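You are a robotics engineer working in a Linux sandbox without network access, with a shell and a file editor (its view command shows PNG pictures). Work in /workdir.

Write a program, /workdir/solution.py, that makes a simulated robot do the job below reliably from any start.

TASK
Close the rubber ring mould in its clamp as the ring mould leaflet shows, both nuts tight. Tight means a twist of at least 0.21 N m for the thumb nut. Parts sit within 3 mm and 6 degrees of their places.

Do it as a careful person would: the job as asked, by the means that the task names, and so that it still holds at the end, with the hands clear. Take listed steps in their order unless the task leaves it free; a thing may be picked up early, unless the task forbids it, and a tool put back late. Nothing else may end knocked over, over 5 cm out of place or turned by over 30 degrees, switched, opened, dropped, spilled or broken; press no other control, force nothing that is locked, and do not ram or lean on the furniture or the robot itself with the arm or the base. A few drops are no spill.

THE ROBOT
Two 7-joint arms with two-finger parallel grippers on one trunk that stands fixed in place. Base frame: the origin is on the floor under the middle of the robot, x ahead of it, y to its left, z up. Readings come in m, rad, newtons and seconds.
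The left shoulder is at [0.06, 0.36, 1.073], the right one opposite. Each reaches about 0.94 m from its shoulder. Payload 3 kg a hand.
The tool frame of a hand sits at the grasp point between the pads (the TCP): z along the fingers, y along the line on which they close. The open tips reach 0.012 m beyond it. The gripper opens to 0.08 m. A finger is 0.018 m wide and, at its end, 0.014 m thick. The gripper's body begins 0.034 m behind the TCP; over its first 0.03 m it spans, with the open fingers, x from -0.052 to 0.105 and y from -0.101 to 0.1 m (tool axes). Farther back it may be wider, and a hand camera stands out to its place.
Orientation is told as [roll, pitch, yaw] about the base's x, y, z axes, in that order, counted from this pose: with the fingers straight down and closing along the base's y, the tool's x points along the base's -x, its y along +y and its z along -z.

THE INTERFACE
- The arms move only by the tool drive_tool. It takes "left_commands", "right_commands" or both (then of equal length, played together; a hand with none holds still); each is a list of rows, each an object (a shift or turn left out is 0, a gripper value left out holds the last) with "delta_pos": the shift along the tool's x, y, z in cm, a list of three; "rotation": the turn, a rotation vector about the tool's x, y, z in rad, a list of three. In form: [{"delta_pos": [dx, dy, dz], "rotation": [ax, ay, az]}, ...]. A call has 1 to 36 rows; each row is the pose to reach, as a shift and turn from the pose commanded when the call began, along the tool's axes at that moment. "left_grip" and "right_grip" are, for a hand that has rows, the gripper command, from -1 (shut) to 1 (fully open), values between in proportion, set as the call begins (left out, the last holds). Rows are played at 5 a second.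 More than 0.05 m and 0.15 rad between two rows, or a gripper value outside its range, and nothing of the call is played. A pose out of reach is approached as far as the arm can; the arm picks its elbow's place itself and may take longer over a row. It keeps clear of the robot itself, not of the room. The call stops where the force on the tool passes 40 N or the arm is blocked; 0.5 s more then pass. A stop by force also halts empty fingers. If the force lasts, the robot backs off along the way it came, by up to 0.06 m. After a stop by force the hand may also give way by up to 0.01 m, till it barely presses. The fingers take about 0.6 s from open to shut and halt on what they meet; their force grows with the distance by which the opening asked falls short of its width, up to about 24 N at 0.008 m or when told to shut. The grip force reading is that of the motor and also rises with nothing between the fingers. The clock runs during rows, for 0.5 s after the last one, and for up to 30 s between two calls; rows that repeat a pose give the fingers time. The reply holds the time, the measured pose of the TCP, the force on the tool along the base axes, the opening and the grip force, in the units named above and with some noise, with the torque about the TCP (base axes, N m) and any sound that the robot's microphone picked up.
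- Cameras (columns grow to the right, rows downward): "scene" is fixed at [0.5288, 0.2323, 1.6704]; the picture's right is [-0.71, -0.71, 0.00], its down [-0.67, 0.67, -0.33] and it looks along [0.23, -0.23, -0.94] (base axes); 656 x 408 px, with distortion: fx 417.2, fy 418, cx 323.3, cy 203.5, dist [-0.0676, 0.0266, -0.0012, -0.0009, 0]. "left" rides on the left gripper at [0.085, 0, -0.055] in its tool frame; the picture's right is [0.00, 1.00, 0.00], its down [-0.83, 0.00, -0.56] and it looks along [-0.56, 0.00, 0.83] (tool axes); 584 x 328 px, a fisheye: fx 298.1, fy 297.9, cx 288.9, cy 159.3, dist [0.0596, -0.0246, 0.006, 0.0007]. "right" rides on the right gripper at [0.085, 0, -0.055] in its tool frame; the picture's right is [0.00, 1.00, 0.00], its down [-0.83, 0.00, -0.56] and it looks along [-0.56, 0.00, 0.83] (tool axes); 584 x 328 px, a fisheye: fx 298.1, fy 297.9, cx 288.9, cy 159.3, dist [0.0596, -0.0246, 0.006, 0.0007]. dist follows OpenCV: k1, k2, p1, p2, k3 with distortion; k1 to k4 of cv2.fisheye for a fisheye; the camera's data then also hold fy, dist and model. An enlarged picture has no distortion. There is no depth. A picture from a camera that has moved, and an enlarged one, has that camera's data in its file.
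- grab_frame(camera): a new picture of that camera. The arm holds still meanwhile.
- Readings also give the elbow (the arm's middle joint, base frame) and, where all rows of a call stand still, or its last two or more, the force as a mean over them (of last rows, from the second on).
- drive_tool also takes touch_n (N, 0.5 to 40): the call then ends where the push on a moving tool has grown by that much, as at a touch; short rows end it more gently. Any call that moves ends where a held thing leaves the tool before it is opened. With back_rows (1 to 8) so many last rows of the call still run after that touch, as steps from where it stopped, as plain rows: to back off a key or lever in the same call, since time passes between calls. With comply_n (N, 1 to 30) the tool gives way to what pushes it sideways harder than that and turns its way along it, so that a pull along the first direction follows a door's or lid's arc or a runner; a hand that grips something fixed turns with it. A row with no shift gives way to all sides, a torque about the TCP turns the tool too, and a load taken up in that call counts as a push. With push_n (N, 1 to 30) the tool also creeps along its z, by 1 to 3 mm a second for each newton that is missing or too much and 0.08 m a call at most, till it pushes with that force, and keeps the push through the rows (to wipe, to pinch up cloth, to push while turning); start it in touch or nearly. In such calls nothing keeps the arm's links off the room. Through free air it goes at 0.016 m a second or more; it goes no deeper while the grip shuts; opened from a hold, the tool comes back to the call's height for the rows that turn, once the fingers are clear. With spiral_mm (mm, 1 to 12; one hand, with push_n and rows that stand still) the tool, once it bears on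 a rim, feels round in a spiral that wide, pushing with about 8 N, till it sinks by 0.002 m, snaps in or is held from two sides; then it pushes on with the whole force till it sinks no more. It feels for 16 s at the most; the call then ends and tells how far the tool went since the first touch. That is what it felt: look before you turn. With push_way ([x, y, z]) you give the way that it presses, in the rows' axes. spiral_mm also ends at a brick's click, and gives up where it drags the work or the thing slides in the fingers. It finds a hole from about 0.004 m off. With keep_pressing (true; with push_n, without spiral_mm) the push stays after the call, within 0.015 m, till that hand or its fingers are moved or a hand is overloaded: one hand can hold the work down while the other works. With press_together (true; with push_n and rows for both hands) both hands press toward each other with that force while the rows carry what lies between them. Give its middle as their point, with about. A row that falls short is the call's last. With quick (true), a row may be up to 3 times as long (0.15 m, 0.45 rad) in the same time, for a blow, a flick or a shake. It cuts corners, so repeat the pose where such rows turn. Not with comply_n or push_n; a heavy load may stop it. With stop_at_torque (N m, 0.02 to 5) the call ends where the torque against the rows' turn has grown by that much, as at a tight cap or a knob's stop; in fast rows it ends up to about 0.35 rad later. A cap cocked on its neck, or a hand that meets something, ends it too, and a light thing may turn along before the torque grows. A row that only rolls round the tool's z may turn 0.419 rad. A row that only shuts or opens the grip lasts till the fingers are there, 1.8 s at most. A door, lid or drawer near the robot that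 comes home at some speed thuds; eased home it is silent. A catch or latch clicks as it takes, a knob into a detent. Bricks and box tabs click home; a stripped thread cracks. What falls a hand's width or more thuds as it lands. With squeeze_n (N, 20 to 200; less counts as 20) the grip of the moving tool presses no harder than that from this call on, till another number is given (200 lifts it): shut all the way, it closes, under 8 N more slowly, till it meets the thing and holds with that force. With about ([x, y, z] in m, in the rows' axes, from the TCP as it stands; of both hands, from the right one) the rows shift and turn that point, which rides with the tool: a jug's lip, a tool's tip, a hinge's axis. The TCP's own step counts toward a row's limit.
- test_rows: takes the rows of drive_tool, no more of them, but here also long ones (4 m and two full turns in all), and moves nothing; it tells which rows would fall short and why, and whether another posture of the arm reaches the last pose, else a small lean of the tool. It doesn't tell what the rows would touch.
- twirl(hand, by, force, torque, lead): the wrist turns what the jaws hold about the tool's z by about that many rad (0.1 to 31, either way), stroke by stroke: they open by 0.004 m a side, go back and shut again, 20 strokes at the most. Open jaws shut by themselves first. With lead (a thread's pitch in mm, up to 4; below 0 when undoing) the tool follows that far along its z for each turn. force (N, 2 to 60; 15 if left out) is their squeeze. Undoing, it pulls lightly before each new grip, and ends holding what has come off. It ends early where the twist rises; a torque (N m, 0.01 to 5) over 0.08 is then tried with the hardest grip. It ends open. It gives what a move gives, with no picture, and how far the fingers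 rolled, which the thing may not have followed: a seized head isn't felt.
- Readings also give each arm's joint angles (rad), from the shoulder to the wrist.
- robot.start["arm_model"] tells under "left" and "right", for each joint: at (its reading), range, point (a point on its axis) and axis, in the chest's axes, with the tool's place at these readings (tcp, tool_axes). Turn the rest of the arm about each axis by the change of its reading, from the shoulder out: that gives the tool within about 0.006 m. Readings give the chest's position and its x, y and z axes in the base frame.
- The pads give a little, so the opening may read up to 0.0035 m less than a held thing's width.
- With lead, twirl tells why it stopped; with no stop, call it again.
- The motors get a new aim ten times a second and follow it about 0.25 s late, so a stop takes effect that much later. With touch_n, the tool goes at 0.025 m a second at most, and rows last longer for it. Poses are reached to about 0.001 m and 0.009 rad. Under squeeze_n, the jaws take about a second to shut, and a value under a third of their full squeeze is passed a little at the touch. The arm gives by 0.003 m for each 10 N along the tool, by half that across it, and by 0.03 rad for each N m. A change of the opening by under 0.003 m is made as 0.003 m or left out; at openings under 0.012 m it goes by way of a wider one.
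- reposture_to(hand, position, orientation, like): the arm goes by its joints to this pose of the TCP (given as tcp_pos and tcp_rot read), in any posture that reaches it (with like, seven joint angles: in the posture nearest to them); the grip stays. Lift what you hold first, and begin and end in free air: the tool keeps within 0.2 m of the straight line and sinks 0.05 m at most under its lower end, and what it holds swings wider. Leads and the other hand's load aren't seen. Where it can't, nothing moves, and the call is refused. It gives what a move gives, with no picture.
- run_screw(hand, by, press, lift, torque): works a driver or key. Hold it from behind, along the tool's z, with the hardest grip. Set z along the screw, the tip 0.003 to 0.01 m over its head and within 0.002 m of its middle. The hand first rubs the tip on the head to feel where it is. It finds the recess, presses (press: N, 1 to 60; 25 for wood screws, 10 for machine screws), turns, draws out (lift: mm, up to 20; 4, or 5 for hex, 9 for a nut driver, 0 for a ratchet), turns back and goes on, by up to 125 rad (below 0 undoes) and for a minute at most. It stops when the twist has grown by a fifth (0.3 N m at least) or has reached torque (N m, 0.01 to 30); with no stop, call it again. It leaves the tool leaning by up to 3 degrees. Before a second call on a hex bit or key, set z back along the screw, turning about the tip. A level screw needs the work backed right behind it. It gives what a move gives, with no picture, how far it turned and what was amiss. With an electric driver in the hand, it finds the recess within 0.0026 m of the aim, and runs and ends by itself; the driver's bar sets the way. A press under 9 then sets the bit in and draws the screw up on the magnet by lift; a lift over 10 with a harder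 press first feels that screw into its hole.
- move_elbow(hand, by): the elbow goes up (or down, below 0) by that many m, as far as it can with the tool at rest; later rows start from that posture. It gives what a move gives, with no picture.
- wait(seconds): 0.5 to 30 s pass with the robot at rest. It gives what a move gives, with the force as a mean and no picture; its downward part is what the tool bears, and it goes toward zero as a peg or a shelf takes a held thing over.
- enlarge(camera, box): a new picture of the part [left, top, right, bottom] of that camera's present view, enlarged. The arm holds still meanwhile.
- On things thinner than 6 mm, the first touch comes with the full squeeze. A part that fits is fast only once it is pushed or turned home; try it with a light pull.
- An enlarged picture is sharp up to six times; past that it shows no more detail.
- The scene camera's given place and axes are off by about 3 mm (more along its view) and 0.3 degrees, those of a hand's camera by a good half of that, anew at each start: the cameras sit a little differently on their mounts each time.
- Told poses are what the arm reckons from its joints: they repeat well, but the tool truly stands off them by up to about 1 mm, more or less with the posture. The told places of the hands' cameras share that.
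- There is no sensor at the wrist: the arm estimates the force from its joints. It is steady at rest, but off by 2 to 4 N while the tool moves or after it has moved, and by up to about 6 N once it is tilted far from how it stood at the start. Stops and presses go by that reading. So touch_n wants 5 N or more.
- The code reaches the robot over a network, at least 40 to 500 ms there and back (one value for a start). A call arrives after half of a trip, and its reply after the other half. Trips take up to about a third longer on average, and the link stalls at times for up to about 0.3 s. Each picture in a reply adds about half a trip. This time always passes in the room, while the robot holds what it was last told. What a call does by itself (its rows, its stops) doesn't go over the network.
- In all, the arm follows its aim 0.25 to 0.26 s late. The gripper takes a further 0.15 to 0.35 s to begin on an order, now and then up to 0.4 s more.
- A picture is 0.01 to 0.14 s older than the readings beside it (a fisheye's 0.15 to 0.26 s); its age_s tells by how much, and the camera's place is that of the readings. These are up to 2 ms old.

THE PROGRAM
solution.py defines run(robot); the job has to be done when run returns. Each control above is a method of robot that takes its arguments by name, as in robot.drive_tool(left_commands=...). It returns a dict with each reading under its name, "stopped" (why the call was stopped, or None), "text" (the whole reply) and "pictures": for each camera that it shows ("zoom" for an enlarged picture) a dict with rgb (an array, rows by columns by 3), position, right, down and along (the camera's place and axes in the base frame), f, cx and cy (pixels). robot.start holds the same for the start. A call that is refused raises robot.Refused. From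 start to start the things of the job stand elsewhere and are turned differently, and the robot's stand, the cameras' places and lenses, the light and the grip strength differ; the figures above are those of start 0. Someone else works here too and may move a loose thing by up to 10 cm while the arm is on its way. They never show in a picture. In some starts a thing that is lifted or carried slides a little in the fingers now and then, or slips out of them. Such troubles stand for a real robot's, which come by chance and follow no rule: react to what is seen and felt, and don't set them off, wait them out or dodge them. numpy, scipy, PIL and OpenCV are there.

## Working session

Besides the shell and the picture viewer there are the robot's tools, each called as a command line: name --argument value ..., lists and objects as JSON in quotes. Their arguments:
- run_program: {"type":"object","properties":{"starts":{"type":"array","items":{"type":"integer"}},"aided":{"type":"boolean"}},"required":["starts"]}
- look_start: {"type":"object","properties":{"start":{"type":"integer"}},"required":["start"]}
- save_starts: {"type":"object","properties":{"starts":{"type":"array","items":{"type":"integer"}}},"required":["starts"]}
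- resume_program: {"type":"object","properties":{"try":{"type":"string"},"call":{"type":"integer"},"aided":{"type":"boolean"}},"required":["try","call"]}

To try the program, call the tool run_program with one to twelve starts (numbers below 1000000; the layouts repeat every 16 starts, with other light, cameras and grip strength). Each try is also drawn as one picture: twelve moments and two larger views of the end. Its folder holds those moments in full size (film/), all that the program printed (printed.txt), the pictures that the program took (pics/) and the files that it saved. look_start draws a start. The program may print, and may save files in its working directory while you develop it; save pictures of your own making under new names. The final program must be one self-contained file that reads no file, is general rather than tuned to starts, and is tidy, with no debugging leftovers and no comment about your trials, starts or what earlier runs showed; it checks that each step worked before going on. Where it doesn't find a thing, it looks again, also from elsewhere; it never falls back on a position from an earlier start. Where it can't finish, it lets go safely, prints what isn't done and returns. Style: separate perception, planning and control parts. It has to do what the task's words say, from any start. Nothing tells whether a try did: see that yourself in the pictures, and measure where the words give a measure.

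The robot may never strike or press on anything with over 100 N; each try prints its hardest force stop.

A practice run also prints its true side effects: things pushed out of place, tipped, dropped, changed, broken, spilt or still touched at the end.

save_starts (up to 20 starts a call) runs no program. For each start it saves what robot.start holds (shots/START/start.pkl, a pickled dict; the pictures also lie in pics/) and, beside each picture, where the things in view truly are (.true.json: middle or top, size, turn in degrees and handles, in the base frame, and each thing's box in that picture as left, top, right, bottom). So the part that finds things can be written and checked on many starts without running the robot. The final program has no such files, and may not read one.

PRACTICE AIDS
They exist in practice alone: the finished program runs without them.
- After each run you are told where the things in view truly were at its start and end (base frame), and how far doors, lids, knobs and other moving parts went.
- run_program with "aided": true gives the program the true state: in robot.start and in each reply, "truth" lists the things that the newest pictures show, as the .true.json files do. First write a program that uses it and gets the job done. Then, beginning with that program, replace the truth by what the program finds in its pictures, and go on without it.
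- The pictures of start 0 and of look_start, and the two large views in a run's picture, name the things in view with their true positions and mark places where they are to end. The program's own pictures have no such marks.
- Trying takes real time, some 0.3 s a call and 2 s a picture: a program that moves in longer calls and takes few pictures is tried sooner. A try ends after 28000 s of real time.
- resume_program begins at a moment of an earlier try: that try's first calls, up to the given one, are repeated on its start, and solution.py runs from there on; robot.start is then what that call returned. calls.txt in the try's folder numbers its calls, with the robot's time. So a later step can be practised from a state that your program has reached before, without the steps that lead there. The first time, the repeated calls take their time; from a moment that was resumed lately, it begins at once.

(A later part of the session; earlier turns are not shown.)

```bash
cd /workdir && cat src/30_fit.py src/35_find.py
```

```text
# ======================================================================================
# Perception
# ======================================================================================

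class Grid:
    """A map of the table from above: rows run along x, columns along y."""

    CELL, LOW, SHAPE = 2 * MM, np.array([0.2, -0.7]), (520, 700)

    @classmethod
    def cells(cls, points):
        cells = np.clip(np.rint((points[..., :2] - cls.LOW) / cls.CELL), 0, np.subtract(cls.SHAPE, 1)).astype(int)
        return cells[..., 0], cells[..., 1]

    @classmethod
    def place(cls, cell):
        return cls.LOW + np.asarray(cell) * cls.CELL

    @classmethod
    def paint(cls, image, points, value):
        """Fill the convex hull of the points."""
        corners = np.rint(16 * (points[:, :2] - cls.LOW)[:, ::-1] / cls.CELL).astype(np.int32)
        return cv2.fillConvexPoly(image, cv2.convexHull(corners), value, shift=4)

    @classmethod
    def depth_inside(cls, mask):
        return cv2.distanceTransform(mask.astype(np.uint8), cv2.DIST_L2, 5) * cls.CELL


class View:
    """An undistorted picture, the camera's pose, and the things that may stand in its way."""

    def __init__(self, picture, camera, blockers=()):
        self.rgb = np.asarray(picture["rgb"], np.uint8)
        self.image = cv2.GaussianBlur(self.rgb.astype(np.float32), (0, 0), 0.8)
        self.focal = np.array([picture["f"], picture.get("fy", picture["f"])])
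        self.centre = np.array([picture["cx"], picture["cy"]])
        self.camera, self.blockers = camera, list(blockers)

    @classmethod
    def imagined(cls, camera, blockers):
        """A blank view of about the field of a hand's camera, to tell what it would show."""
        return cls({"rgb": np.zeros((60, 110, 3)), "f": 50.0, "cx": 55.0, "cy": 30.0}, camera, blockers)

    @property
    def eye(self):
        return self.camera[:3, 3]

    def local(self, points):
        return (points - self.eye) @ self.camera[:3, :3]

    def project(self, points):
        local = self.local(points)
        return self.centre + self.focal * local[..., :2] / np.maximum(local[..., 2:], 1e-3)

    def on_level(self, pixels, z):
        """Where the rays through the pixels meet a level plane."""
        slopes = (np.asarray(pixels) - self.centre) / self.focal
        rays = np.concatenate([slopes, np.ones_like(slopes[..., :1])], -1) @ self.camera[:3, :3].T
        return self.eye + rays * (z - self.eye[2]) / np.minimum(rays[..., 2:], -1e-3)

    def contains(self, pixels, border=4):
        return ((pixels > border) & (pixels < np.array(self.rgb.shape[1::-1]) - 1 - border)).all(-1)

    def sample(self, pixels, image=None):
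        image = self.image if image is None else image
        flat = np.asarray(pixels, np.float32).reshape(-1, 2)
        padded = np.resize(flat, (int(np.ceil(len(flat) / 512)) or 1, 512, 2))
        values = cv2.remap(image, padded[..., 0], padded[..., 1], cv2.INTER_LINEAR, borderMode=cv2.BORDER_REPLICATE)
        return values.reshape(-1, *image.shape[2:])[:len(flat)].reshape(*np.shape(pixels)[:-1], *image.shape[2:])

    def hidden(self, points, things, margin):
        hidden = np.zeros(len(points), bool)
        for solids, pose in things:
            back = inverse(pose)
            eye, local = transform(back, self.eye), transform(back, points)
            for solid in solids:
                hidden |= solid.hides(eye, local, margin)
        return hidden

    def clear_of(self, points, others):
        """Which points are in the picture, with neither the hand nor another thing before them."""
        return self.contains(self.project(points)) & ~self.hidden(points, list(others) + self.blockers, 0.8 * MM)

    def shadow_of(self, things, margin):
        """The pixels that the things cover."""
        mask = np.zeros(self.rgb.shape[:2], np.uint8)
        for solids, pose in things:
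            for solid in solids:
                points = transform(pose, solid.grown(margin).skin(30 * MM))
                if self.local(points)[:, 2].min() > 0.02:
                    cv2.fillConvexPoly(mask, cv2.convexHull(self.project(points).round().astype(np.int32)), 1)
        return mask > 0

    @cached_property
    def unblocked(self):
        return ~self.shadow_of(self.blockers, 2 * MM)

    @cached_property
    def colours(self):
        """A mask for each colour that matters."""
        hue, saturation, value = np.moveaxis(cv2.cvtColor(self.image / 255, cv2.COLOR_RGB2HSV), -1, 0)
        blue = (hue > 190) & (hue < 240) & (saturation > 0.22)
        light = np.median(value[blue]) if blue.mean() > 0.02 else 0.45
        return {"table": blue,
                "pink": ((hue > 315) | (hue < 10)) & (saturation > 0.17) & (saturation < 0.6),
                "gold": (hue > 12) & (hue < 80) & (saturation > 0.3),
                "steel": (saturation < 0.22) & (value > 0.7 * light),
                "black": (saturation < 0.26) & (value < 0.9 * light)}

    def from_above(self, mask, z):
        """The mask laid onto the map's grid at height z, with NaN where the view shows nothing."""
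        plane = np.array([[0, Grid.CELL, Grid.LOW[0] - self.eye[0]], [Grid.CELL, 0, Grid.LOW[1] - self.eye[1]],
                          [0, 0, z - self.eye[2]]])
        lens = np.array([[self.focal[0], 0, self.centre[0]], [0, self.focal[1], self.centre[1]], [0, 0, 1]])
        return cv2.warpPerspective(np.where(self.unblocked, mask, np.nan).astype(np.float32),
                                   lens @ self.camera[:3, :3].T @ plane, Grid.SHAPE[::-1],
                                   flags=cv2.INTER_LINEAR | cv2.WARP_INVERSE_MAP, borderValue=np.nan)


def own_edges(view, shape, pose, others):
    eye = transform(inverse(pose), view.eye)
    edges = np.concatenate([shape.edges] + [side.flanks(eye) for side in shape.round_sides])
    points = transform(pose, edges[:, :3])
    facing = np.abs((unit(edges[:, :3] - eye) * edges[:, 3:]).sum(-1)) < 0.97
    return edges[facing & view.clear_of(points, others) & ~view.hidden(points, [(shape.solids, pose)], -0.25 * MM)]


def visible_edges(view, shape, pose, others):
    """The samples of the edges of the shape and its riders that the view shows, in the shape's own frame."""
    members = [(shape, np.eye(4)), *shape.riders]
    bodies = [(member.solids, pose @ offset) for member, offset in members]
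    shown = []
    for index, (member, offset) in enumerate(members):
        edges = own_edges(view, member, pose @ offset, [*others, *bodies[:index], *bodies[index + 1:]])
        shown.append(np.hstack([transform(offset, edges[:, :3]), edges[:, 3:] @ offset[:3, :3].T]))
    return np.concatenate(shown)


def projected_edges(view, edges, pose):
    """The edge samples as points, pixels and unit normals in the picture."""
    points = transform(pose, edges[:, :3])
    pixels = view.project(points)
    along = unit(view.project(points + 0.1 * MM * edges[:, 3:] @ pose[:3, :3].T) - pixels)
    return points, pixels, np.stack([-along[:, 1], along[:, 0]], -1)


def nearest_steps(view, pixels, normals, reach):
    """How far along each normal the colour steps most sharply, and how clear that step is (0 to 1)."""
    offsets = np.arange(-reach - 2, reach + 3)
    along = np.stack([normals[:, 1], -normals[:, 0]], -1)
    grid = (pixels[:, None, None] + offsets[None, :, None, None] * normals[:, None, None]
            + np.array([-2, 0, 2])[None, None, :, None] * along[:, None, None])
    profile = view.sample(grid).mean(2)
    steps = np.linalg.norm(profile[:, 2:] - profile[:, :-2], axis=-1)
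    contrast = steps[:, 1:-1] / (profile[:, 2:-2].mean(-1) + 40)
    peaks = (steps[:, 1:-1] >= steps[:, :-2]) & (steps[:, 1:-1] > steps[:, 2:])
    merit = peaks * np.minimum(contrast, 0.5) * np.exp(-0.7 * (offsets[2:-2] / reach) ** 2)
    rows, best = np.arange(len(pixels)), merit.argmax(1)
    before, peak, after = (steps[rows, best + k] for k in range(3))
    fraction = 0.5 * (before - after) / np.minimum(before - 2 * peak + after, -1e-6)
    clarity = peaks[rows, best] * np.clip((contrast[rows, best] - 0.035) / 0.1, 0, 1)
    return offsets[2:-2][best] + np.clip(fraction, -0.5, 0.5), clarity


def edge_equations(view, edges, pose, reach):
    """Pixel misfits of the edges, their weights, and their slopes for a step of the part and of the camera."""
    points, pixels, normals = projected_edges(view, edges, pose)
    local = view.local(points)
    reach = int(np.clip(reach * view.focal[0] / local[:, 2].mean(), 3, 30))
    misfits, clarity = nearest_steps(view, pixels, normals, reach)
    slope = normals * view.focal / local[:, 2:]
    slope = np.column_stack([slope, -(slope * local[:, :2]).sum(-1) / local[:, 2]])
    world = slope @ view.camera[:3, :3].T
    by_part = np.hstack([world, np.cross(points - pose[:3, 3], world)])
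    by_camera = -np.hstack([slope, np.cross(local, slope)])
    return misfits, clarity, by_part, by_camera, reach


def solve_robustly(slopes, misfits, clarity, scale, prior_weights, prior_misfits):
    """Least squares that discounts stray edges; all edges together count as a few dozen measurements."""
    step = np.zeros(slopes.shape[1])
    share = min(1.0, 60 / max(clarity.sum(), 1)) / 0.5 ** 2
    for width in (2 * scale, scale, scale):
        weights = share * clarity / (1 + ((misfits - slopes @ step) / width) ** 2) ** 2
        normal = (slopes * weights[:, None]).T @ slopes + prior_weights
        step = np.linalg.solve(normal, slopes.T @ (weights * misfits) + prior_weights @ prior_misfits)
    return step


def pose_difference(target, pose):
    return np.concatenate([target[:3, 3] - pose[:3, 3], rotation_vector(target[:3, :3] @ pose[:3, :3].T)])


def fit_pose(views, shape, pose, leeway, others=(), anchor=None, reach=2 * MM, axes=np.eye(3)):
    """Draw the shape's edges onto those in the views; leeway says how far the pose may leave the anchor.

    Leeway is three shifts and three turns along the given axes. Returns the pose and the share of the visible edges that the pictures bear out.
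    """
    anchor = pose if anchor is None else anchor
    frame = np.kron(np.eye(2), axes)
    prior = frame @ np.diag(np.asarray(leeway) ** -2.0) @ frame.T
    support = 0.0
    for stage in (1, 1, 0.6, 0.6, 0.3, 0.3, 0.2):
        shown = [(view, visible_edges(view, shape, pose, others)) for view in views]
        equations = [edge_equations(view, edges, pose, stage * reach) for view, edges in shown if len(edges) > 8]
        if not equations:
            return pose, 0.0
        misfits, clarity, slopes = (np.concatenate([part[k] for part in equations]) for k in range(3))
        scale = max(1.2, 0.35 * max(part[4] for part in equations))
        step = solve_robustly(slopes, misfits, clarity, scale, prior, pose_difference(anchor, pose))
        support = float((np.minimum(2 * clarity, 1) * (np.abs(misfits - slopes @ step) < 1.3)).mean())
        pose = nudged(pose, step)
    return pose, support


def fit_mount(views, shape, pose, others):
    """The small step of the camera on its mount that makes all views of one resting part agree.

    Returns the step, the part's pose, and the misfit that is left in pixels.
    """
    told = [view.camera for view in views]
    mount = np.zeros(6)
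    leeway = np.array([0.02, 0.02, 0.02, 1e-3, 1e-3, 0.3] + [1.5 * MM] * 3 + [0.003] * 3)
    left = np.inf
    for reach in (3.5, 3.5, 2, 2, 1, 1, 0.7, 0.7):
        equations = [edge_equations(view, visible_edges(view, shape, pose, others), pose, reach * MM) for view in views]
        misfits, clarity, by_part, by_camera = (np.concatenate([part[k] for part in equations]) for k in range(4))
        slopes = np.hstack([by_part, by_camera])
        prior = np.concatenate([np.zeros(3), swing_between(pose[:3, 2], UP), -mount])
        step = solve_robustly(slopes, misfits, clarity, 0.5 * equations[0][4], np.diag((0.25 * leeway) ** -2.0), prior)
        pose, mount = nudged(pose, step[:6]), mount + step[6:]
        left = float(np.median(np.abs(misfits - slopes @ step)))
        for view, camera in zip(views, told):
            view.camera = camera @ nudged(np.eye(4), mount)
    return mount, pose, left


ON_TABLE = (0.01, 0.01, 0.3 * MM, 0.002, 0.002, 0.3)
ANY_HEIGHT = (0.01, 0.01, 0.01, 0.002, 0.002, 0.3)
IN_STACK = (1 * MM, 1 * MM, 0.1 * MM, 0.001, 0.001, 0.02)
IN_FINGERS = (1.0 * MM, 0.3 * MM, 0.5 * MM, 0.005, 0.03, 0.01)
FAIR_SUPPORT, CLEAR_SUPPORT = 0.42, 0.52


def leeway_for(shape, leeway):
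    """A round part has no turn about its axis to be found."""
    return leeway[:5] + (1e-3,) if shape.is_round else leeway


def hull_slice(views, masks, z):
    """The cells at height z that every view shows inside its mask; NaN where none looks."""
    return np.fmin.reduce([view.from_above(mask, z) for view, mask in zip(views, masks)])


def table_height(views):
    """Roughly the height at which the views agree best on where the table's top shows."""
    def discord(z):
        layers = [view.from_above(view.colours["table"], z) for view in views]
        shared = np.isfinite(layers).sum(0) > 1
        most, least = np.fmax.reduce(layers)[shared], np.fmin.reduce(layers)[shared]
        return (most - least).sum() / max(most.sum(), 1.0) if most.sum() > 2000 else 1.0

    rough = min(np.arange(0.56, 0.92, 0.02), key=discord)
    return min(rough + np.arange(-16, 17, 4) * MM, key=discord) - 4 * MM


def wide_parts(mask):
    """The parts of a map's mask that are wider than any part of the mould."""
    return Grid.depth_inside(Grid.depth_inside(mask) <= 0.06) < 0.06


def outline_template(shape, yaw):
    """Weights that add up the cells inside the outline and take off those in a band around it."""
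    corners = shape.outline @ rotation(UP * yaw)[:2, :2].T
    half = int(np.abs(corners).max() / Grid.CELL) + 4
    inside = np.zeros((8 * (2 * half + 1),) * 2, np.uint8)
    cv2.fillConvexPoly(inside, np.rint(8 * (corners[:, ::-1] / Grid.CELL + half) + 3.5).astype(np.int32), 1)
    band = (cv2.distanceTransform(1 - inside, cv2.DIST_L2, 3) < 20) & (inside == 0)
    inside, band = (cv2.resize(part.astype(np.float32), None, fx=1 / 8, fy=1 / 8, interpolation=cv2.INTER_AREA)
                    for part in (inside, band))
    return inside / inside.sum() - band / band.sum()


def outline_matches(views, shape, table, allowed, colours):
    """Poses at which the shape's outline stands out in its colours, the best first, with their scores."""
    evidence = hull_slice(views, [np.any([view.colours[name] for name in colours], 0) for view in views], table + shape.height)
    if shape.waist < shape.height:
        evidence = np.fmin(evidence, hull_slice(views, [~view.colours["table"] for view in views], table + shape.waist))
    evidence = np.nan_to_num(evidence, nan=0.4)
    yaws = np.arange(0, np.pi, np.radians(5)) if shape.period >= np.pi else [0.0]
    scores = np.array([cv2.filter2D(evidence, -1, outline_template(shape, yaw)) for yaw in yaws])
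    best = scores.max(0) * allowed
    peaks = np.argwhere((best > 0.42) & (best == ndimage.maximum_filter(best, int(shape.width / Grid.CELL))))
    peaks = sorted(map(tuple, peaks), key=lambda cell: -best[cell])[:5]
    return [(flat_pose(*Grid.place(cell), table, yaws[scores[:, cell[0], cell[1]].argmax()]), float(best[cell])) for cell in peaks]


def look_alike_turns(shape):
    """Turns that leave the outline as it is, or nearly, but not the part."""
    return {2 * np.pi: (0.0, np.pi), np.pi / 6: (0.0, np.pi / 12)}.get(shape.period, (0.0,))


def fit_any_way_round(view, shape, pose, others):
    fits = [fit_pose([view], shape, pose @ flat_pose(yaw=turn), leeway_for(shape, ON_TABLE), others, reach=4 * MM)
            for turn in look_alike_turns(shape)]
    return max(fits, key=lambda fit: fit[1])


def fit_view_by_view(views, shape, pose, others):
    """The mean of the fits to each view alone, which bears cameras that disagree a little."""
    shown = [len(visible_edges(view, shape, pose, others)) for view in views]
    fits = [fit_pose([view], shape, pose, leeway_for(shape, ON_TABLE), others, reach=4 * MM)
            for view, count in zip(views, shown) if count > 0.6 * max(shown)]
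    weights = np.array([support for _, support in fits]) ** 3 + 1e-6
    if not fits:
        return pose, 0.0
    step = np.average([pose_difference(fitted, pose) for fitted, _ in fits], 0, weights)
    return nudged(pose, step), float(np.mean([support for _, support in fits]))


def looks_hollow(views, top):
    """Whether a brass part's top has a dark middle, as the bush's funnel has."""
    middle = top + np.concatenate([circle(radius * MM, 0, count=12)[:, :3] for radius in (1, 2.5, 4)])
    rim = top + circle(6.5 * MM, 0, count=24)[:, :3]
    ratios = [np.percentile(view.sample(view.project(middle))[:, 0], 15) / np.median(view.sample(view.project(rim))[:, 0] + 1)
              for view in views if view.clear_of(middle, ()).all()]
    return bool(ratios) and np.median(ratios) < 0.8


def brass_top_agrees(views, shape, pose):
    return not shape.is_round or looks_hollow(views, transform(pose, UP * shape.height)) == (shape is BUSH)


def sightings(views, shape, table, allowed, others=(), colours=None):
    """Where the views show a part of this shape standing on the table: (merit, shape, pose), merit up to 1."""
    found = []
    for guess, score in outline_matches(views, shape, table, allowed, colours or [shape.colour]):
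        fits = [fit_view_by_view(views, shape, guess @ flat_pose(yaw=turn), others) for turn in look_alike_turns(shape)]
        pose, support = max(fits, key=lambda fit: fit[1])
        if support > 0.45:
            found.append((support * np.sqrt(score) * (1 if brass_top_agrees(views, shape, pose) else 0.6), shape, pose))
    return found
```

```bash
cd /workdir && cat src/38_scene.py src/45_arm.py src/48_views.py
```

```text
@dataclass(eq=False)
class Thing:
    shape: Shape
    pose: np.ndarray = None

    @property
    def name(self):
        return self.shape.name

    @property
    def position(self):
        return self.pose[:3, 3]

    def covers(self, point, margin):
        local = transform(inverse(self.pose), point)[:2].astype(np.float32)
        return cv2.pointPolygonTest((self.shape.outline / MM).astype(np.float32), tuple(local / MM), True) > -margin / MM


def nearest_equivalent(shape, pose, former):
    """Of the poses that look the same, the one that is turned least from the former."""
    if former is None or shape.is_round:
        return pose
    turn = yaw_of(former) - yaw_of(pose)
    return pose @ flat_pose(yaw=turn - wrapped(turn, shape.period))


def best_assignment(things, found):
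    """For each thing a sighting of its shape or None, no two at one place, with the greatest merit in all."""
    def merit(choice):
        chosen = [sighting for sighting in choice if sighting]
        if any(np.linalg.norm(a[2][:2, 3] - b[2][:2, 3]) < 0.45 * (a[1].width + b[1].width)
               for a, b in itertools.combinations(chosen, 2)):
            return -1.0
        return sum(sighting[0] for sighting in chosen)

    options = [[None] + [sighting for sighting in found if sighting[1] is thing.shape] for thing in things]
    return max(itertools.product(*options), key=merit)


class Scene:
    """What is known of the table and of the things on it."""

    LOW_CLUTTER, TALL_CLUTTER, CLUTTER_SLOPE = 24 * MM, 0.28, 2.8

    def __init__(self):
        self.clamp, self.yellow, self.stout, self.slim, self.pink, self.plate, self.bush = map(
            Thing, (CLAMP, YELLOW, STOUT, SLIM, PINK, PLATE, BUSH))
        self.nuts = [Thing(NUT), Thing(NUT)]
        self.parts = [self.yellow, self.stout, self.slim, self.pink, self.plate, *self.nuts, self.bush]
        self.mounted, self.held = [], None
        self.table = self.clutter = self.bare = None

    @property
    def stack(self):
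        return [self.clamp] + self.mounted

    @property
    def loose(self):
        return [part for part in self.parts if part not in self.mounted and part is not self.held]

    def bodies(self, without=()):
        absent = [*without, *self.carried_with(self.held)]
        return [(thing.shape.solids, thing.pose) for thing in [self.clamp] + self.parts if thing.pose is not None and thing not in absent]

    def bodies_near(self, point, without=()):
        return [body for body in self.bodies(without) if np.linalg.norm(body[1][:2, 3] - point[:2]) < 0.2]

    def stack_shape(self):
        back = inverse(self.clamp.pose) if self.mounted else None
        return replace(CLAMP, riders=tuple((part.shape, back @ part.pose) for part in self.mounted))

    def move_stack(self, pose):
        for part in self.mounted:
            part.pose = pose @ inverse(self.clamp.pose) @ part.pose
        self.clamp.pose = pose

    def carried_with(self, thing):
        return self.stack if thing is self.clamp else [thing]

    def put(self, thing, pose):
        if thing is self.clamp:
            self.move_stack(pose)
        thing.pose = pose

    @contextmanager
    def supposing(self):
        """Undo, on leaving, whatever was moved or mounted meanwhile."""
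        poses, mounted = {thing: thing.pose for thing in [self.clamp] + self.parts}, list(self.mounted)
        yield
        self.mounted = mounted
        for thing, pose in poses.items():
            thing.pose = pose

    def set_table(self, z):
        for thing in [self.clamp] + self.parts:
            if thing.pose is not None:
                thing.pose = raised(thing.pose, z - self.table)
        self.table = z

    def measure_table(self, views):
        self.table = table_height(views)
        heights = [fit_pose(views, shape, max(found, key=lambda sighting: sighting[0])[2], ANY_HEIGHT, reach=4 * MM)[0][2, 3]
                   for shape in (YELLOW, PINK, PLATE) if (found := sightings(views, shape, self.table, True))]
        self.table = float(np.median(heights)) if heights else self.table

    def find_stack(self, views):
        """Find the clamp, with all that is mounted in it, wherever it stands in the views."""
        colours = ["steel"] + [part.shape.colour for part in self.mounted]
        shape = self.stack_shape()
        shape.period = 2 * np.pi if self.mounted else np.pi
        found = sightings(views, shape, self.table, True, colours=colours)
        if found:
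            self.move_stack(nearest_equivalent(CLAMP, max(found, key=lambda sighting: sighting[0])[2], self.clamp.pose))
        return bool(found)

    def survey(self, views):
        """Find all things anew; returns those that the views do not show."""
        if self.table is None:
            self.measure_table(views)
        bare = np.fmax.reduce([view.from_above(view.colours["table"], self.table) for view in views]) > 0.5
        off_paper = ~wide_parts(~bare)
        placed = list(self.stack) if self.find_stack(views) else []
        missing = [] if placed else [self.clamp]
        for group in ([PLATE], [YELLOW], [PINK], [NUT], [STOUT, SLIM, BUSH]):
            things = [thing for thing in self.loose if thing.shape in group]
            others = [(thing.shape.solids, thing.pose) for thing in placed]
            found = [sighting for shape in {thing.shape for thing in things}
                     for sighting in sightings(views, shape, self.table, off_paper | (shape.width > NUT.width), others)
                     if not any(other.shape.colour == shape.colour and other.covers(sighting[2][:3, 3], 3 * MM) for other in placed)]
            for thing, sighting in zip(things, best_assignment(things, found)):
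                thing.pose = sighting[2] if sighting else None
                (placed if sighting else missing).append(thing)
        self.map_clutter(views, bare)
        return missing

    def map_clutter(self, views, bare):
        """Heights for all else on the table: small things count as low, wide ones as leaning sheets."""
        layers = [view.from_above(np.where(view.shadow_of(self.bodies(), 5 * MM) & ~view.colours["table"], np.nan,
                                           ~view.colours["table"]), self.table) for view in views]
        seen = np.isfinite(np.fmax.reduce([view.from_above(view.unblocked, self.table) for view in views]))
        strange = ndimage.binary_opening((np.fmin.reduce(layers) > 0.5) | ~seen, iterations=2)
        top = np.zeros(Grid.SHAPE, np.uint8)
        cells = np.argwhere(ndimage.binary_opening(bare, iterations=8))[:, ::-1].astype(np.int32)
        if len(cells):
            cv2.fillConvexPoly(top, cv2.boxPoints(cv2.minAreaRect(cells)).round().astype(np.int32), 1)
        strange_on_top = ndimage.binary_opening(strange & (top > 0), iterations=3)
        sheets = Grid.depth_inside(~wide_parts(strange_on_top)) < 0.03
        slope = np.minimum(self.CLUTTER_SLOPE * Grid.depth_inside(strange), self.TALL_CLUTTER)
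        self.clutter = (strange_on_top * np.maximum(self.LOW_CLUTTER, slope * sheets)).astype(np.float32)
        self.bare = (top > 0) & ~strange

    def update_loose(self, thing, view):
        """Fit a loose thing close to where it was; returns whether the view bears it out."""
        others = self.bodies_near(thing.position, [thing])
        rivals = [other for other in self.loose if other.shape.is_round] if thing.shape.is_round else [thing]
        fits = {}
        for rival in rivals:
            top = thing.position + UP * thing.shape.height
            start = view.on_level(view.project(top), self.table + rival.shape.height) - UP * rival.shape.height
            guesses = [make_pose(position, thing.pose[:3, :3]) for position in (thing.position, start)[:1 + (rival is not thing)]]
            pose, support = max((fit_any_way_round(view, rival.shape, guess, others) for guess in guesses), key=lambda fit: fit[1])
            fits[rival] = pose, support * (1 if brass_top_agrees([view], rival.shape, pose) else 0.6)
        best = max(fits, key=lambda rival: fits[rival][1] + 0.1 * (rival is thing))
        pose, support = fits[best]
        if support < CLEAR_SUPPORT:
            return False
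        if best is not thing:
            thing.pose, best.pose = best.pose, pose
            return False
        thing.pose = nearest_equivalent(thing.shape, pose, thing.pose)
        return True

    def update_stack(self, views, reach=4 * MM):
        """Fit the clamp and what is mounted close to where they were; returns whether the views bear them out."""
        others = self.bodies_near(self.clamp.position, self.stack)
        pose, support = fit_pose(views, self.stack_shape(), self.clamp.pose, ON_TABLE, others, reach=reach)
        if support < FAIR_SUPPORT:
            return False
        self.move_stack(pose)
        for thing in self.stack:
            others = self.bodies_near(thing.position, [thing])
            shown = max(len(visible_edges(view, thing.shape, thing.pose, others)) for view in views)
            if self.mounted and shown > 0.3 * len(thing.shape.edges):
                pose, support = fit_pose(views, thing.shape, thing.pose, leeway_for(thing.shape, IN_STACK), others, reach=1.5 * MM)
                thing.pose = pose if support > FAIR_SUPPORT else thing.pose
        return True

    def label_share(self, view, side):
        """How much of one long side of the clamp shows paper, where bare steel mirrors the table; None if hidden."""
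        points = transform(self.clamp.pose, [(x * MM, side * 45.3 * MM, z * MM) for x in range(-40, 41, 2) for z in (4, 5.5, 7)])
        points = points[view.clear_of(points, self.bodies_near(self.clamp.position, [self.clamp]))]
        if len(points) < 50:
            return None
        return 1 - float(view.sample(view.project(points), view.colours["table"].astype(np.float32)).mean())
# ======================================================================================
# Planning
# ======================================================================================

class Reach:
    """What one arm can reach, and the paths of its tool."""

    STRETCH_MARGIN = 0.009
    ROLL_MARGIN = 0.25

    def __init__(self, model, chest):
        points = np.array(model["point"]) + chest
        axes = np.array(model["axis"])
        start = make_pose(np.array(model["tcp"]) + chest, np.array(model["tool_axes"]).T)
        wrist = transform(inverse(start), points[5])
        self.shoulder = points[0]
        self.stretch = np.linalg.norm(points[3] - points[0]) + np.linalg.norm(points[5] - points[3])
        self.wrist_back, self.wrist_aside = -wrist[2], np.hypot(*wrist[:2])
        roll = np.arctan2(wrist[1], wrist[0])
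        self.roll_range = np.sort(roll - np.sign(axes[6] @ start[:3, 2]) * (np.array(model["range"][6]) - model["at"][6]))

    def _outward(self, pose):
        """The direction from the wrist to the tool's axis, with the elbow up."""
        along = pose[:3, 2]
        forearm = unit(unit(pose[:3, 3] - self.wrist_back * along - self.shoulder) - 0.25 * UP)
        return unit(forearm - (forearm @ along) * along)

    def slack(self, pose):
        """How much farther the arm could still stretch at this pose."""
        wrist = pose[:3, 3] - self.wrist_back * pose[:3, 2] - self.wrist_aside * self._outward(pose)
        return self.stretch - self.STRETCH_MARGIN - np.linalg.norm(wrist - self.shoulder)

    def roll(self, pose):
        """The last joint's turn at this pose, counted anticlockwise from above."""
        outward = self._outward(pose) @ pose[:3, :3]
        middle = self.roll_range.mean()
        return middle + wrapped(np.arctan2(-outward[1], -outward[0]) - middle)

    def roll_slack(self, pose):
        roll = self.roll(pose)
        return min(roll - self.roll_range[0], self.roll_range[1] - roll) - self.ROLL_MARGIN

    def allows(self, pose):
        return self.slack(pose) > 0 and self.roll_slack(pose) > 0

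    def _swing_and_twist(self, pose):
        swing = swing_between(-UP, pose[:3, 2])
        twist = yaw_of(rotation(-swing) @ pose[:3, :3] @ FINGERS_DOWN)
        offset = pose[:3, 3] - self.shoulder
        expected = np.arctan2(offset[1], offset[0]) + self.roll(pose)
        return np.append(swing, expected + wrapped(twist - expected))

    def path(self, start, end, step, turn_step=0.12):
        """Poses from start to end that ease in and out and roll the way that the wrist allows."""
        first, last = self._swing_and_twist(start), self._swing_and_twist(end)
        travel = end[:3, 3] - start[:3, 3]
        length = max(np.linalg.norm(travel) / step, np.linalg.norm(last - first) / turn_step)
        count = int(np.ceil(length)) + (2 if length > 2 else 0) or 1
        pace = np.minimum(1, np.minimum(np.arange(count) + 1, count - np.arange(count)) / 3) if length > 2 else np.ones(count)
        pace = pace if pace.sum() >= length else np.insert(pace, count // 2, 1.0)
        poses = []
        for share in np.cumsum(pace) / pace.sum():
            turn = first + share * (last - first)
            poses.append(make_pose(start[:3, 3] + share * travel, rotation(turn[:3]) @ tool_axes(turn[3])))
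        return poses


class Viewpoints:
    """Tool poses from which one hand's camera sees what is needed."""

    SURVEY_ROUNDS = ([(0.52, 0.16, 0.0, -0.48), (0.76, 0.16, 0.0, -0.30)],
                     [(0.86, 0.04, 0.0, -0.05), (0.60, 0.34, 0.0, -0.45), (0.60, -0.05, -0.5, -0.35)])

    def __init__(self, reach, camera_on_tool):
        self.reach, self.camera_on_tool = reach, camera_on_tool

    def aimed_at(self, target, distance, yaw, tilt=0.0):
        axes = tool_axes(yaw, tilt)
        return make_pose(target - axes @ transform(self.camera_on_tool, (0, 0, distance)), axes)

    def usable(self, tool, terrain, skin):
        return (self.reach.slack(tool) > 8 * MM and self.reach.roll_slack(tool) > 0
                and terrain.clearances(transform(tool, skin))[2] > 10 * MM)

    def survey(self, round_number, height):
        outward = np.sign(self.reach.shoulder[1])
        tools = [self.aimed_at(np.array([x, outward * y, height - 0.43]), 0.44, outward * yaw, tilt)
                 for x, y, yaw, tilt in self.SURVEY_ROUNDS[round_number]]
        return [tool for tool in tools if self.reach.allows(tool)]

    def all_round(self, target, terrain):
        """Views of the target from all sides, in the order of the wrist's roll."""
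        offset = target - self.reach.shoulder
        rolls = np.linspace(self.reach.roll_range[0] + 0.55, self.reach.roll_range[1] - 0.55, 4)
        tools = [self.aimed_at(target, 0.19, np.arctan2(offset[1], offset[0]) + roll) for roll in rolls]
        tools.insert(2, self.aimed_at(target, 0.24, np.arctan2(offset[1], offset[0]) + rolls.mean(), -0.45))
        return [tool for tool in tools if self.usable(tool, terrain, hand_skin(FULL_OPENING))]

    def facing(self, target, normal, terrain):
        """A view down onto an upright face, or None."""
        ahead = np.arctan2(-normal[1], -normal[0])
        tools = (self.aimed_at(target, 0.21, ahead + turn, tilt) for turn in (0, 0.4, -0.4, 0.7, -0.7) for tilt in (0.1, -0.1))
        return next((tool for tool in tools if self.usable(tool, terrain, hand_skin(FULL_OPENING))), None)

    def of_stack(self, scene, over, terrain, skin, blockers):
        """Near the tool pose over, the one that shows most of the stack past the hand and what it holds."""
        def worth(tool):
            view = View.imagined(tool @ self.camera_on_tool, [(solids, tool @ pose) for solids, pose in blockers])
            shown = len(visible_edges(view, shape, scene.clamp.pose, ()))
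            return np.log(shown + 1) - 3 * np.linalg.norm(tool[:3, 3] - over[:3, 3])

        shape = scene.stack_shape()
        ahead, aside = (unit(over[:3, axis] * (1, 1, 0)) for axis in (0, 1))
        tools = [shifted(over, -back * ahead + side * aside + up * UP) for back in (0.0, 0.03, 0.06)
                 for side in (0.0, 0.06, -0.06, 0.11, -0.11) for up in (0.05, 0.08, 0.11)]
        return max((tool for tool in tools if self.usable(tool, terrain, skin)), key=worth, default=raised(over, 0.08))
```

```bash
cd /workdir && cat src/47_plan.py
```

```text
FINGER_GAP = 4 * MM
HOVER = 45 * MM
TIP_HEIGHTS = {CLAMP: 13.5 * MM, YELLOW: 7 * MM, PINK: 4 * MM, PLATE: 2 * MM, STOUT: 10 * MM, SLIM: 10 * MM,
               NUT: 4 * MM, BUSH: 22 * MM}
GRIP_OFFSETS = {CLAMP: (9 * MM,), YELLOW: (0.0, 6 * MM, -6 * MM), PINK: (0.0, 6 * MM, -6 * MM), PLATE: (0.0, 6 * MM, -6 * MM)}
TILTS = (0.0, -0.2, 0.2, -0.35, 0.35, -0.5, -0.65)
ALL_YAWS = np.radians(np.arange(0, 360, 15))


@lru_cache
def hand_skin(opening):
    """Points on the hand in the tool's frame; all but the fingers are drawn a little too large."""
    fingers = [solid.skin(5 * MM) for solid in hand_solids(opening) if all(solid is not part for part in HAND_BODY)]
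    return np.concatenate(fingers + [solid.grown(3 * MM).skin(9 * MM) for solid in HAND_BODY + [HAND_CAMERA]])


@lru_cache
def footprint(shape):
    return np.unique(shape.solids[0].skin(10 * MM) * (1, 1, 0), axis=0)


class Terrain:
    """The height of all that stands on the table, widened by a tight, a fair and a wide margin."""

    def __init__(self, scene, without=()):
        heights = np.zeros(Grid.SHAPE, np.float32)
        skins = [transform(pose, solid.skin(1.0)) for solids, pose in scene.bodies(without) for solid in solids]
        for skin in sorted(skins, key=lambda points: points[:, 2].max()):
            Grid.paint(heights, skin, float(skin[:, 2].max() - scene.table))
        self.heights, self.table = np.maximum(heights, scene.clutter), scene.table
        self.room = Grid.depth_inside((self.heights == 0) & scene.bare)
        self.levels = [cv2.dilate(self.heights, cv2.getStructuringElement(cv2.MORPH_ELLIPSE, (size, size))) for size in (3, 7, 13)]

    def clearances(self, points):
        cells = Grid.cells(points)
        return np.array([(points[:, 2] - level[cells]).min() for level in self.levels]) - self.table

    def room_around(self, shape, pose):
        """How wide a strip of bare table would lie around the part at this pose."""
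        return float(self.room[Grid.cells(transform(pose, footprint(shape)))].min())


def pose_cost(reach, terrain, tool, skin):
    """Low for a pose well within reach and clear of everything, infinite for one that cannot be taken."""
    slack, roll_slack = reach.slack(tool), reach.roll_slack(tool)
    if slack < 0 or roll_slack < 0:
        return np.inf
    touching = terrain.clearances(transform(tool, skin)) < 0.5 * MM
    if touching[0]:
        return np.inf
    return 1.5 * touching[1] + 0.5 * touching[2] + 10 * max(0.0, 0.05 - slack) + 200 * max(0.0, 0.012 - slack) + 0.5 * max(0.0, 1 - roll_slack)


def route(reach, terrain, start, goal, skin, step):
    """Poses that rise as far as needed, cross over all things, and come down on the goal."""
    for level in np.arange(min(start[2, 3], goal[2, 3]), terrain.table + 0.36, 10 * MM):
        first, last = (raised(pose, max(0.0, level - pose[2, 3])) for pose in (start, goal))
        if all(terrain.clearances(transform(pose, skin))[2] > 10 * MM for pose in [first] + reach.path(first, last, 12 * MM, 0.1)):
            corners = [start, first, last, goal]
            return [pose for a, b in zip(corners, corners[1:]) if not np.allclose(a, b) for pose in reach.path(a, b, step)]
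    return reach.path(start, goal, step)


@dataclass
class Place:
    """Where a part is to go: a pose on a host, or on the table. It may first catch as high as entry above it."""

    offset: np.ndarray
    host: Thing = None
    entry: float = 0.0

    @property
    def pose(self):
        return self.offset if self.host is None else self.host.pose @ self.offset


@dataclass
class Move:
    """One pick and place; grip is the tool's pose in the part's frame."""

    side: str
    thing: Thing
    grip: np.ndarray
    place: Place
    cost: float


@dataclass
class Drag:
    """The fingertips are set down behind a thing, at the tool pose start, and draw it along the table by shift."""

    side: str
    thing: Thing
    start: np.ndarray
    opening: float
    shift: np.ndarray
    cost: float


@dataclass
class Turn:
    """A part's turn in the job as foreseen: its place, what will stand around then, and the move that does it."""

    thing: Thing
    place: Place
    terrain: Terrain
    move: Move


def assembly_steps(scene):
    """The parts and their places, in the leaflet's order."""
    sunk = HALF_HEIGHT - BORE_DEPTH
    return [(scene.yellow, Place(flat_pose(z=BASE_TOP), scene.clamp, RIB_TOP - BASE_TOP)),
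            (scene.stout, Place(flat_pose(*STOUT_BORE, sunk), scene.yellow, BORE_DEPTH)),
            (scene.slim, Place(flat_pose(*SLIM_BORE, sunk), scene.yellow, BORE_DEPTH)),
            (scene.pink, Place(flat_pose(z=HALF_HEIGHT), scene.yellow, STOUT.height - BORE_DEPTH)),
            (scene.plate, Place(flat_pose(z=PLATE_TOP - PLATE_HEIGHT), scene.clamp, STUD_TOP - PLATE_TOP + PLATE_HEIGHT)),
            *[(nut, Place(flat_pose(*stud, PLATE_TOP), scene.clamp, STUD_TOP - PLATE_TOP)) for nut, stud in zip(scene.nuts, STUDS)],
            (scene.bush, Place(flat_pose(*SPRUE, HALF_HEIGHT + PLATE_HEIGHT - STEM_LENGTH), scene.pink, STEM_LENGTH))]


def grip_pose(shape, yaw, tilt=0.0, offset=0.0):
    height = TIP_HEIGHTS[shape] + FINGER_TIP * np.cos(tilt) + 9.5 * MM * abs(np.sin(tilt))
    return flat_pose(yaw=yaw) @ make_pose((-offset, 0, height), tool_axes(0.0, tilt))


def grip_yaws(shape):
    if shape.is_round:
        return ALL_YAWS
    return ALL_YAWS[1::2] if shape is NUT else (0.0, np.pi)


class Planner:
    """Chooses hands, grips, free spots and viewpoints."""

    def __init__(self, scene, reaches):
        self.scene, self.reaches = scene, reaches

    def grip_costs(self, side, terrain, shape, pose, yaws, tilt, offset):
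        skin = hand_skin(shape.width + 2 * FINGER_GAP)
        costs = {yaw: pose_cost(self.reaches[side], terrain, pose @ grip_pose(shape, yaw, tilt, offset), skin) for yaw in yaws}
        return {yaw: cost for yaw, cost in costs.items() if np.isfinite(cost)}

    def move_to(self, thing, place, terrain):
        """The best single pick and place that takes the thing there, or None."""
        shape = thing.shape
        any_turn = shape.period < np.pi
        tilts = TILTS[:1] if shape is NUT and place.host else TILTS
        best = None
        for tilt, offset, side in itertools.product(tilts, GRIP_OFFSETS.get(shape, (0.0,)), self.reaches):
            base = (8 if any_turn else 14) * abs(tilt) + 50 * abs(offset)
            if best and base >= best.cost:
                continue
            picks = self.grip_costs(side, terrain, shape, thing.pose, grip_yaws(shape), tilt, offset)
            puts = picks and self.grip_costs(side, terrain, shape, place.pose, ALL_YAWS if any_turn else (0.0, np.pi), tilt, offset)
            for (pick_yaw, pick_cost), (put_yaw, put_cost) in itertools.product(picks.items(), puts.items()):
                if any_turn or abs(wrapped(put_yaw - pick_yaw, shape.period)) < 0.01:
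                    turn = abs(wrapped(yaw_of(place.pose) + put_yaw - yaw_of(thing.pose) - pick_yaw))
                    cost = base + pick_cost + put_cost + 0.1 * turn
                    if best is None or cost < best.cost:
                        turned = replace(place, offset=place.offset @ flat_pose(yaw=put_yaw - pick_yaw))
                        best = Move(side, thing, grip_pose(shape, pick_yaw, tilt, offset), turned, cost)
        return best

    def foresee(self):
        """Play the rest of the job through; returns each remaining part's turn."""
        turns = []
        with self.scene.supposing():
            for thing, place in assembly_steps(self.scene):
                if thing not in self.scene.mounted:
                    terrain = Terrain(self.scene, [thing])
                    fixed = replace(place, host=Thing(place.host.shape, place.host.pose))
                    turns.append(Turn(thing, fixed, terrain, None if thing.pose is None else self.move_to(thing, place, terrain)))
                    thing.pose = place.pose
                    self.scene.mounted.append(thing)
        return turns

    def onward_cost(self, turn, pose):
        move = self.move_to(Thing(turn.thing.shape, pose), turn.place, turn.terrain)
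        return move.cost if move else np.inf

    def free_spots(self, thing, terrain, turns, wanted):
        """Wanted poses on bare table, the nearest and roomiest first and no two alike, with their costs."""
        spots = []
        for shift in itertools.product(np.arange(-0.3, 0.301, 0.015), repeat=2):
            position = np.append(thing.position[:2] + shift, self.scene.table)
            if terrain.room[Grid.cells(position)] > thing.shape.width / 2 + 12 * MM:
                for turn in turns:
                    pose = flat_pose(*position, yaw_of(thing.pose) + turn)
                    room = terrain.room_around(thing.shape, pose)
                    if room > 12 * MM:
                        spots.append((15 * np.hypot(*shift) + 0.5 * abs(turn) + 50 * max(0.0, 0.03 - room), turn, pose))
        given = []
        for cost, turn, pose in sorted(spots, key=lambda spot: spot[0]):
            if all(turn != other or np.linalg.norm(pose[:3, 3] - near) > 0.025 for other, near in given) and wanted(pose):
                given.append((turn, pose[:3, 3]))
                yield cost, pose

    def best_spot_move(self, thing, turns, wanted, cost_after):
        """The best of the first few moves of the thing to a free spot that let the job go on, or None."""
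        terrain = Terrain(self.scene, self.scene.carried_with(thing))
        moves = []
        if self.move_to(thing, Place(thing.pose), terrain):
            for cost, pose in itertools.islice(self.free_spots(thing, terrain, turns, wanted), 300):
                move = self.move_to(thing, Place(pose), terrain)
                if move and np.isfinite(total := cost + move.cost + cost_after(move.place.pose)):
                    moves.append(replace(move, cost=total))
                if len(moves) == 14:
                    break
        return min(moves, key=lambda move: move.cost, default=None)

    def upright_slacks(self, position):
        tool = make_pose(position + UP * 16 * MM, FINGERS_DOWN)
        return np.array([reach.slack(tool) for reach in self.reaches.values()])

    def move_aside(self, turn):
        """A move to a free spot from which the part can go straight to its place in its turn, or None."""
        able = self.upright_slacks(turn.place.pose[:3, 3]) > 0
        turns = (0.0,) if turn.thing.shape.period < np.pi else np.arange(-3, 5) * np.pi / 4
        return self.best_spot_move(turn.thing, turns, lambda pose: (self.upright_slacks(pose[:3, 3])[able] > 0.02).any(),
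                                   lambda pose: self.onward_cost(turn, pose))

    def drag_clear(self, turn):
        """A drag that brings a flat part out to where it can be gripped, or None."""
        thing, drags = turn.thing, []
        terrain = Terrain(self.scene, [thing])
        for quarter, distance in itertools.product(range(4), np.arange(20, 100, 10) * MM):
            frame = thing.pose @ flat_pose(yaw=quarter * np.pi / 2)
            behind, across = np.abs(thing.shape.outline).max(0)[::-1 if quarter % 2 else 1]
            shift, opening = -distance * frame[:3, 0], min(1.2 * across, 0.06)
            if min(terrain.room_around(thing.shape, shifted(thing.pose, share * shift)) for share in (0.3, 0.6, 1)) < 6 * MM:
                continue
            onward = self.onward_cost(turn, shifted(thing.pose, shift))
            for side, yaw, tilt in itertools.product(self.reaches, (0.0, np.pi), TILTS[:5] if np.isfinite(onward) else ()):
                lean = abs(np.sin(tilt))
                start = frame @ make_pose((behind + FINGER_GAP + 9.5 * MM, 0, 2 * MM + FINGER_TIP * np.cos(tilt) + 9.5 * MM * lean),
                                          tool_axes(yaw, tilt))
                costs = [pose_cost(self.reaches[side], terrain, shifted(start, share * shift), hand_skin(opening)) for share in (0, 0.5, 1.1)]
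                drags.append(Drag(side, thing, start, opening, shift, onward + max(costs) + 3 * lean + 20 * distance))
        return min((drag for drag in drags if np.isfinite(drag.cost)), key=lambda drag: drag.cost, default=None)

    def stands_in_another(self, thing):
        return any(other.pose is not None and other.shape.width > thing.shape.width and other.covers(thing.position, 0.0)
                   for other in self.scene.loose)

    def studs_workable(self, pose, margin):
        """Whether an upright tool reaches both studs and can turn right round on them."""
        sweep = np.concatenate([transform(grip_pose(NUT, yaw), hand_skin(0.04))[::3] for yaw in ALL_YAWS])
        seats = [transform(pose, (*stud, PLATE_TOP)) for stud in STUDS]
        return (all(self.upright_slacks(seat).max() > margin for seat in seats)
                and all((sweep[:, 2] + PLATE_TOP - self.scene.clutter[Grid.cells(sweep + seat)]).min() > 3 * margin for seat in seats))

    def job_cost(self, clamp_pose):
        with self.scene.supposing():
            self.scene.move_stack(clamp_pose)
            return sum(min(turn.move.cost, 8.0) if turn.move else 8.0 for turn in self.foresee())

    def clamp_move(self):
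        """A move of the clamp to where its nuts can be turned; None if it stands so already."""
        if self.studs_workable(self.scene.clamp.pose, 7 * MM):
            return None
        move = self.best_spot_move(self.scene.clamp, np.arange(-3, 4) * 0.45, lambda pose: self.studs_workable(pose, 16 * MM), self.job_cost)
        if move is None and not self.studs_workable(self.scene.clamp.pose, 0.0):
            raise Trouble("there is no spot at which the clamp's nuts can be turned")
        return move

    def next_move(self):
        """What to do next: make room for a part that could not be taken in its turn, or else mount the next one."""
        turns = self.foresee()
        for turn in turns:
            if turn.thing.pose is not None and (turn.move is None or self.stands_in_another(turn.thing)):
                move = self.move_aside(turn) or (self.drag_clear(turn) if turn.thing.shape.period >= np.pi else None)
                if move:
                    return move
        if turns[0].move is None:
            raise Trouble(f"the {turns[0].thing.name} cannot be brought to its place")
        return turns[0].move
```

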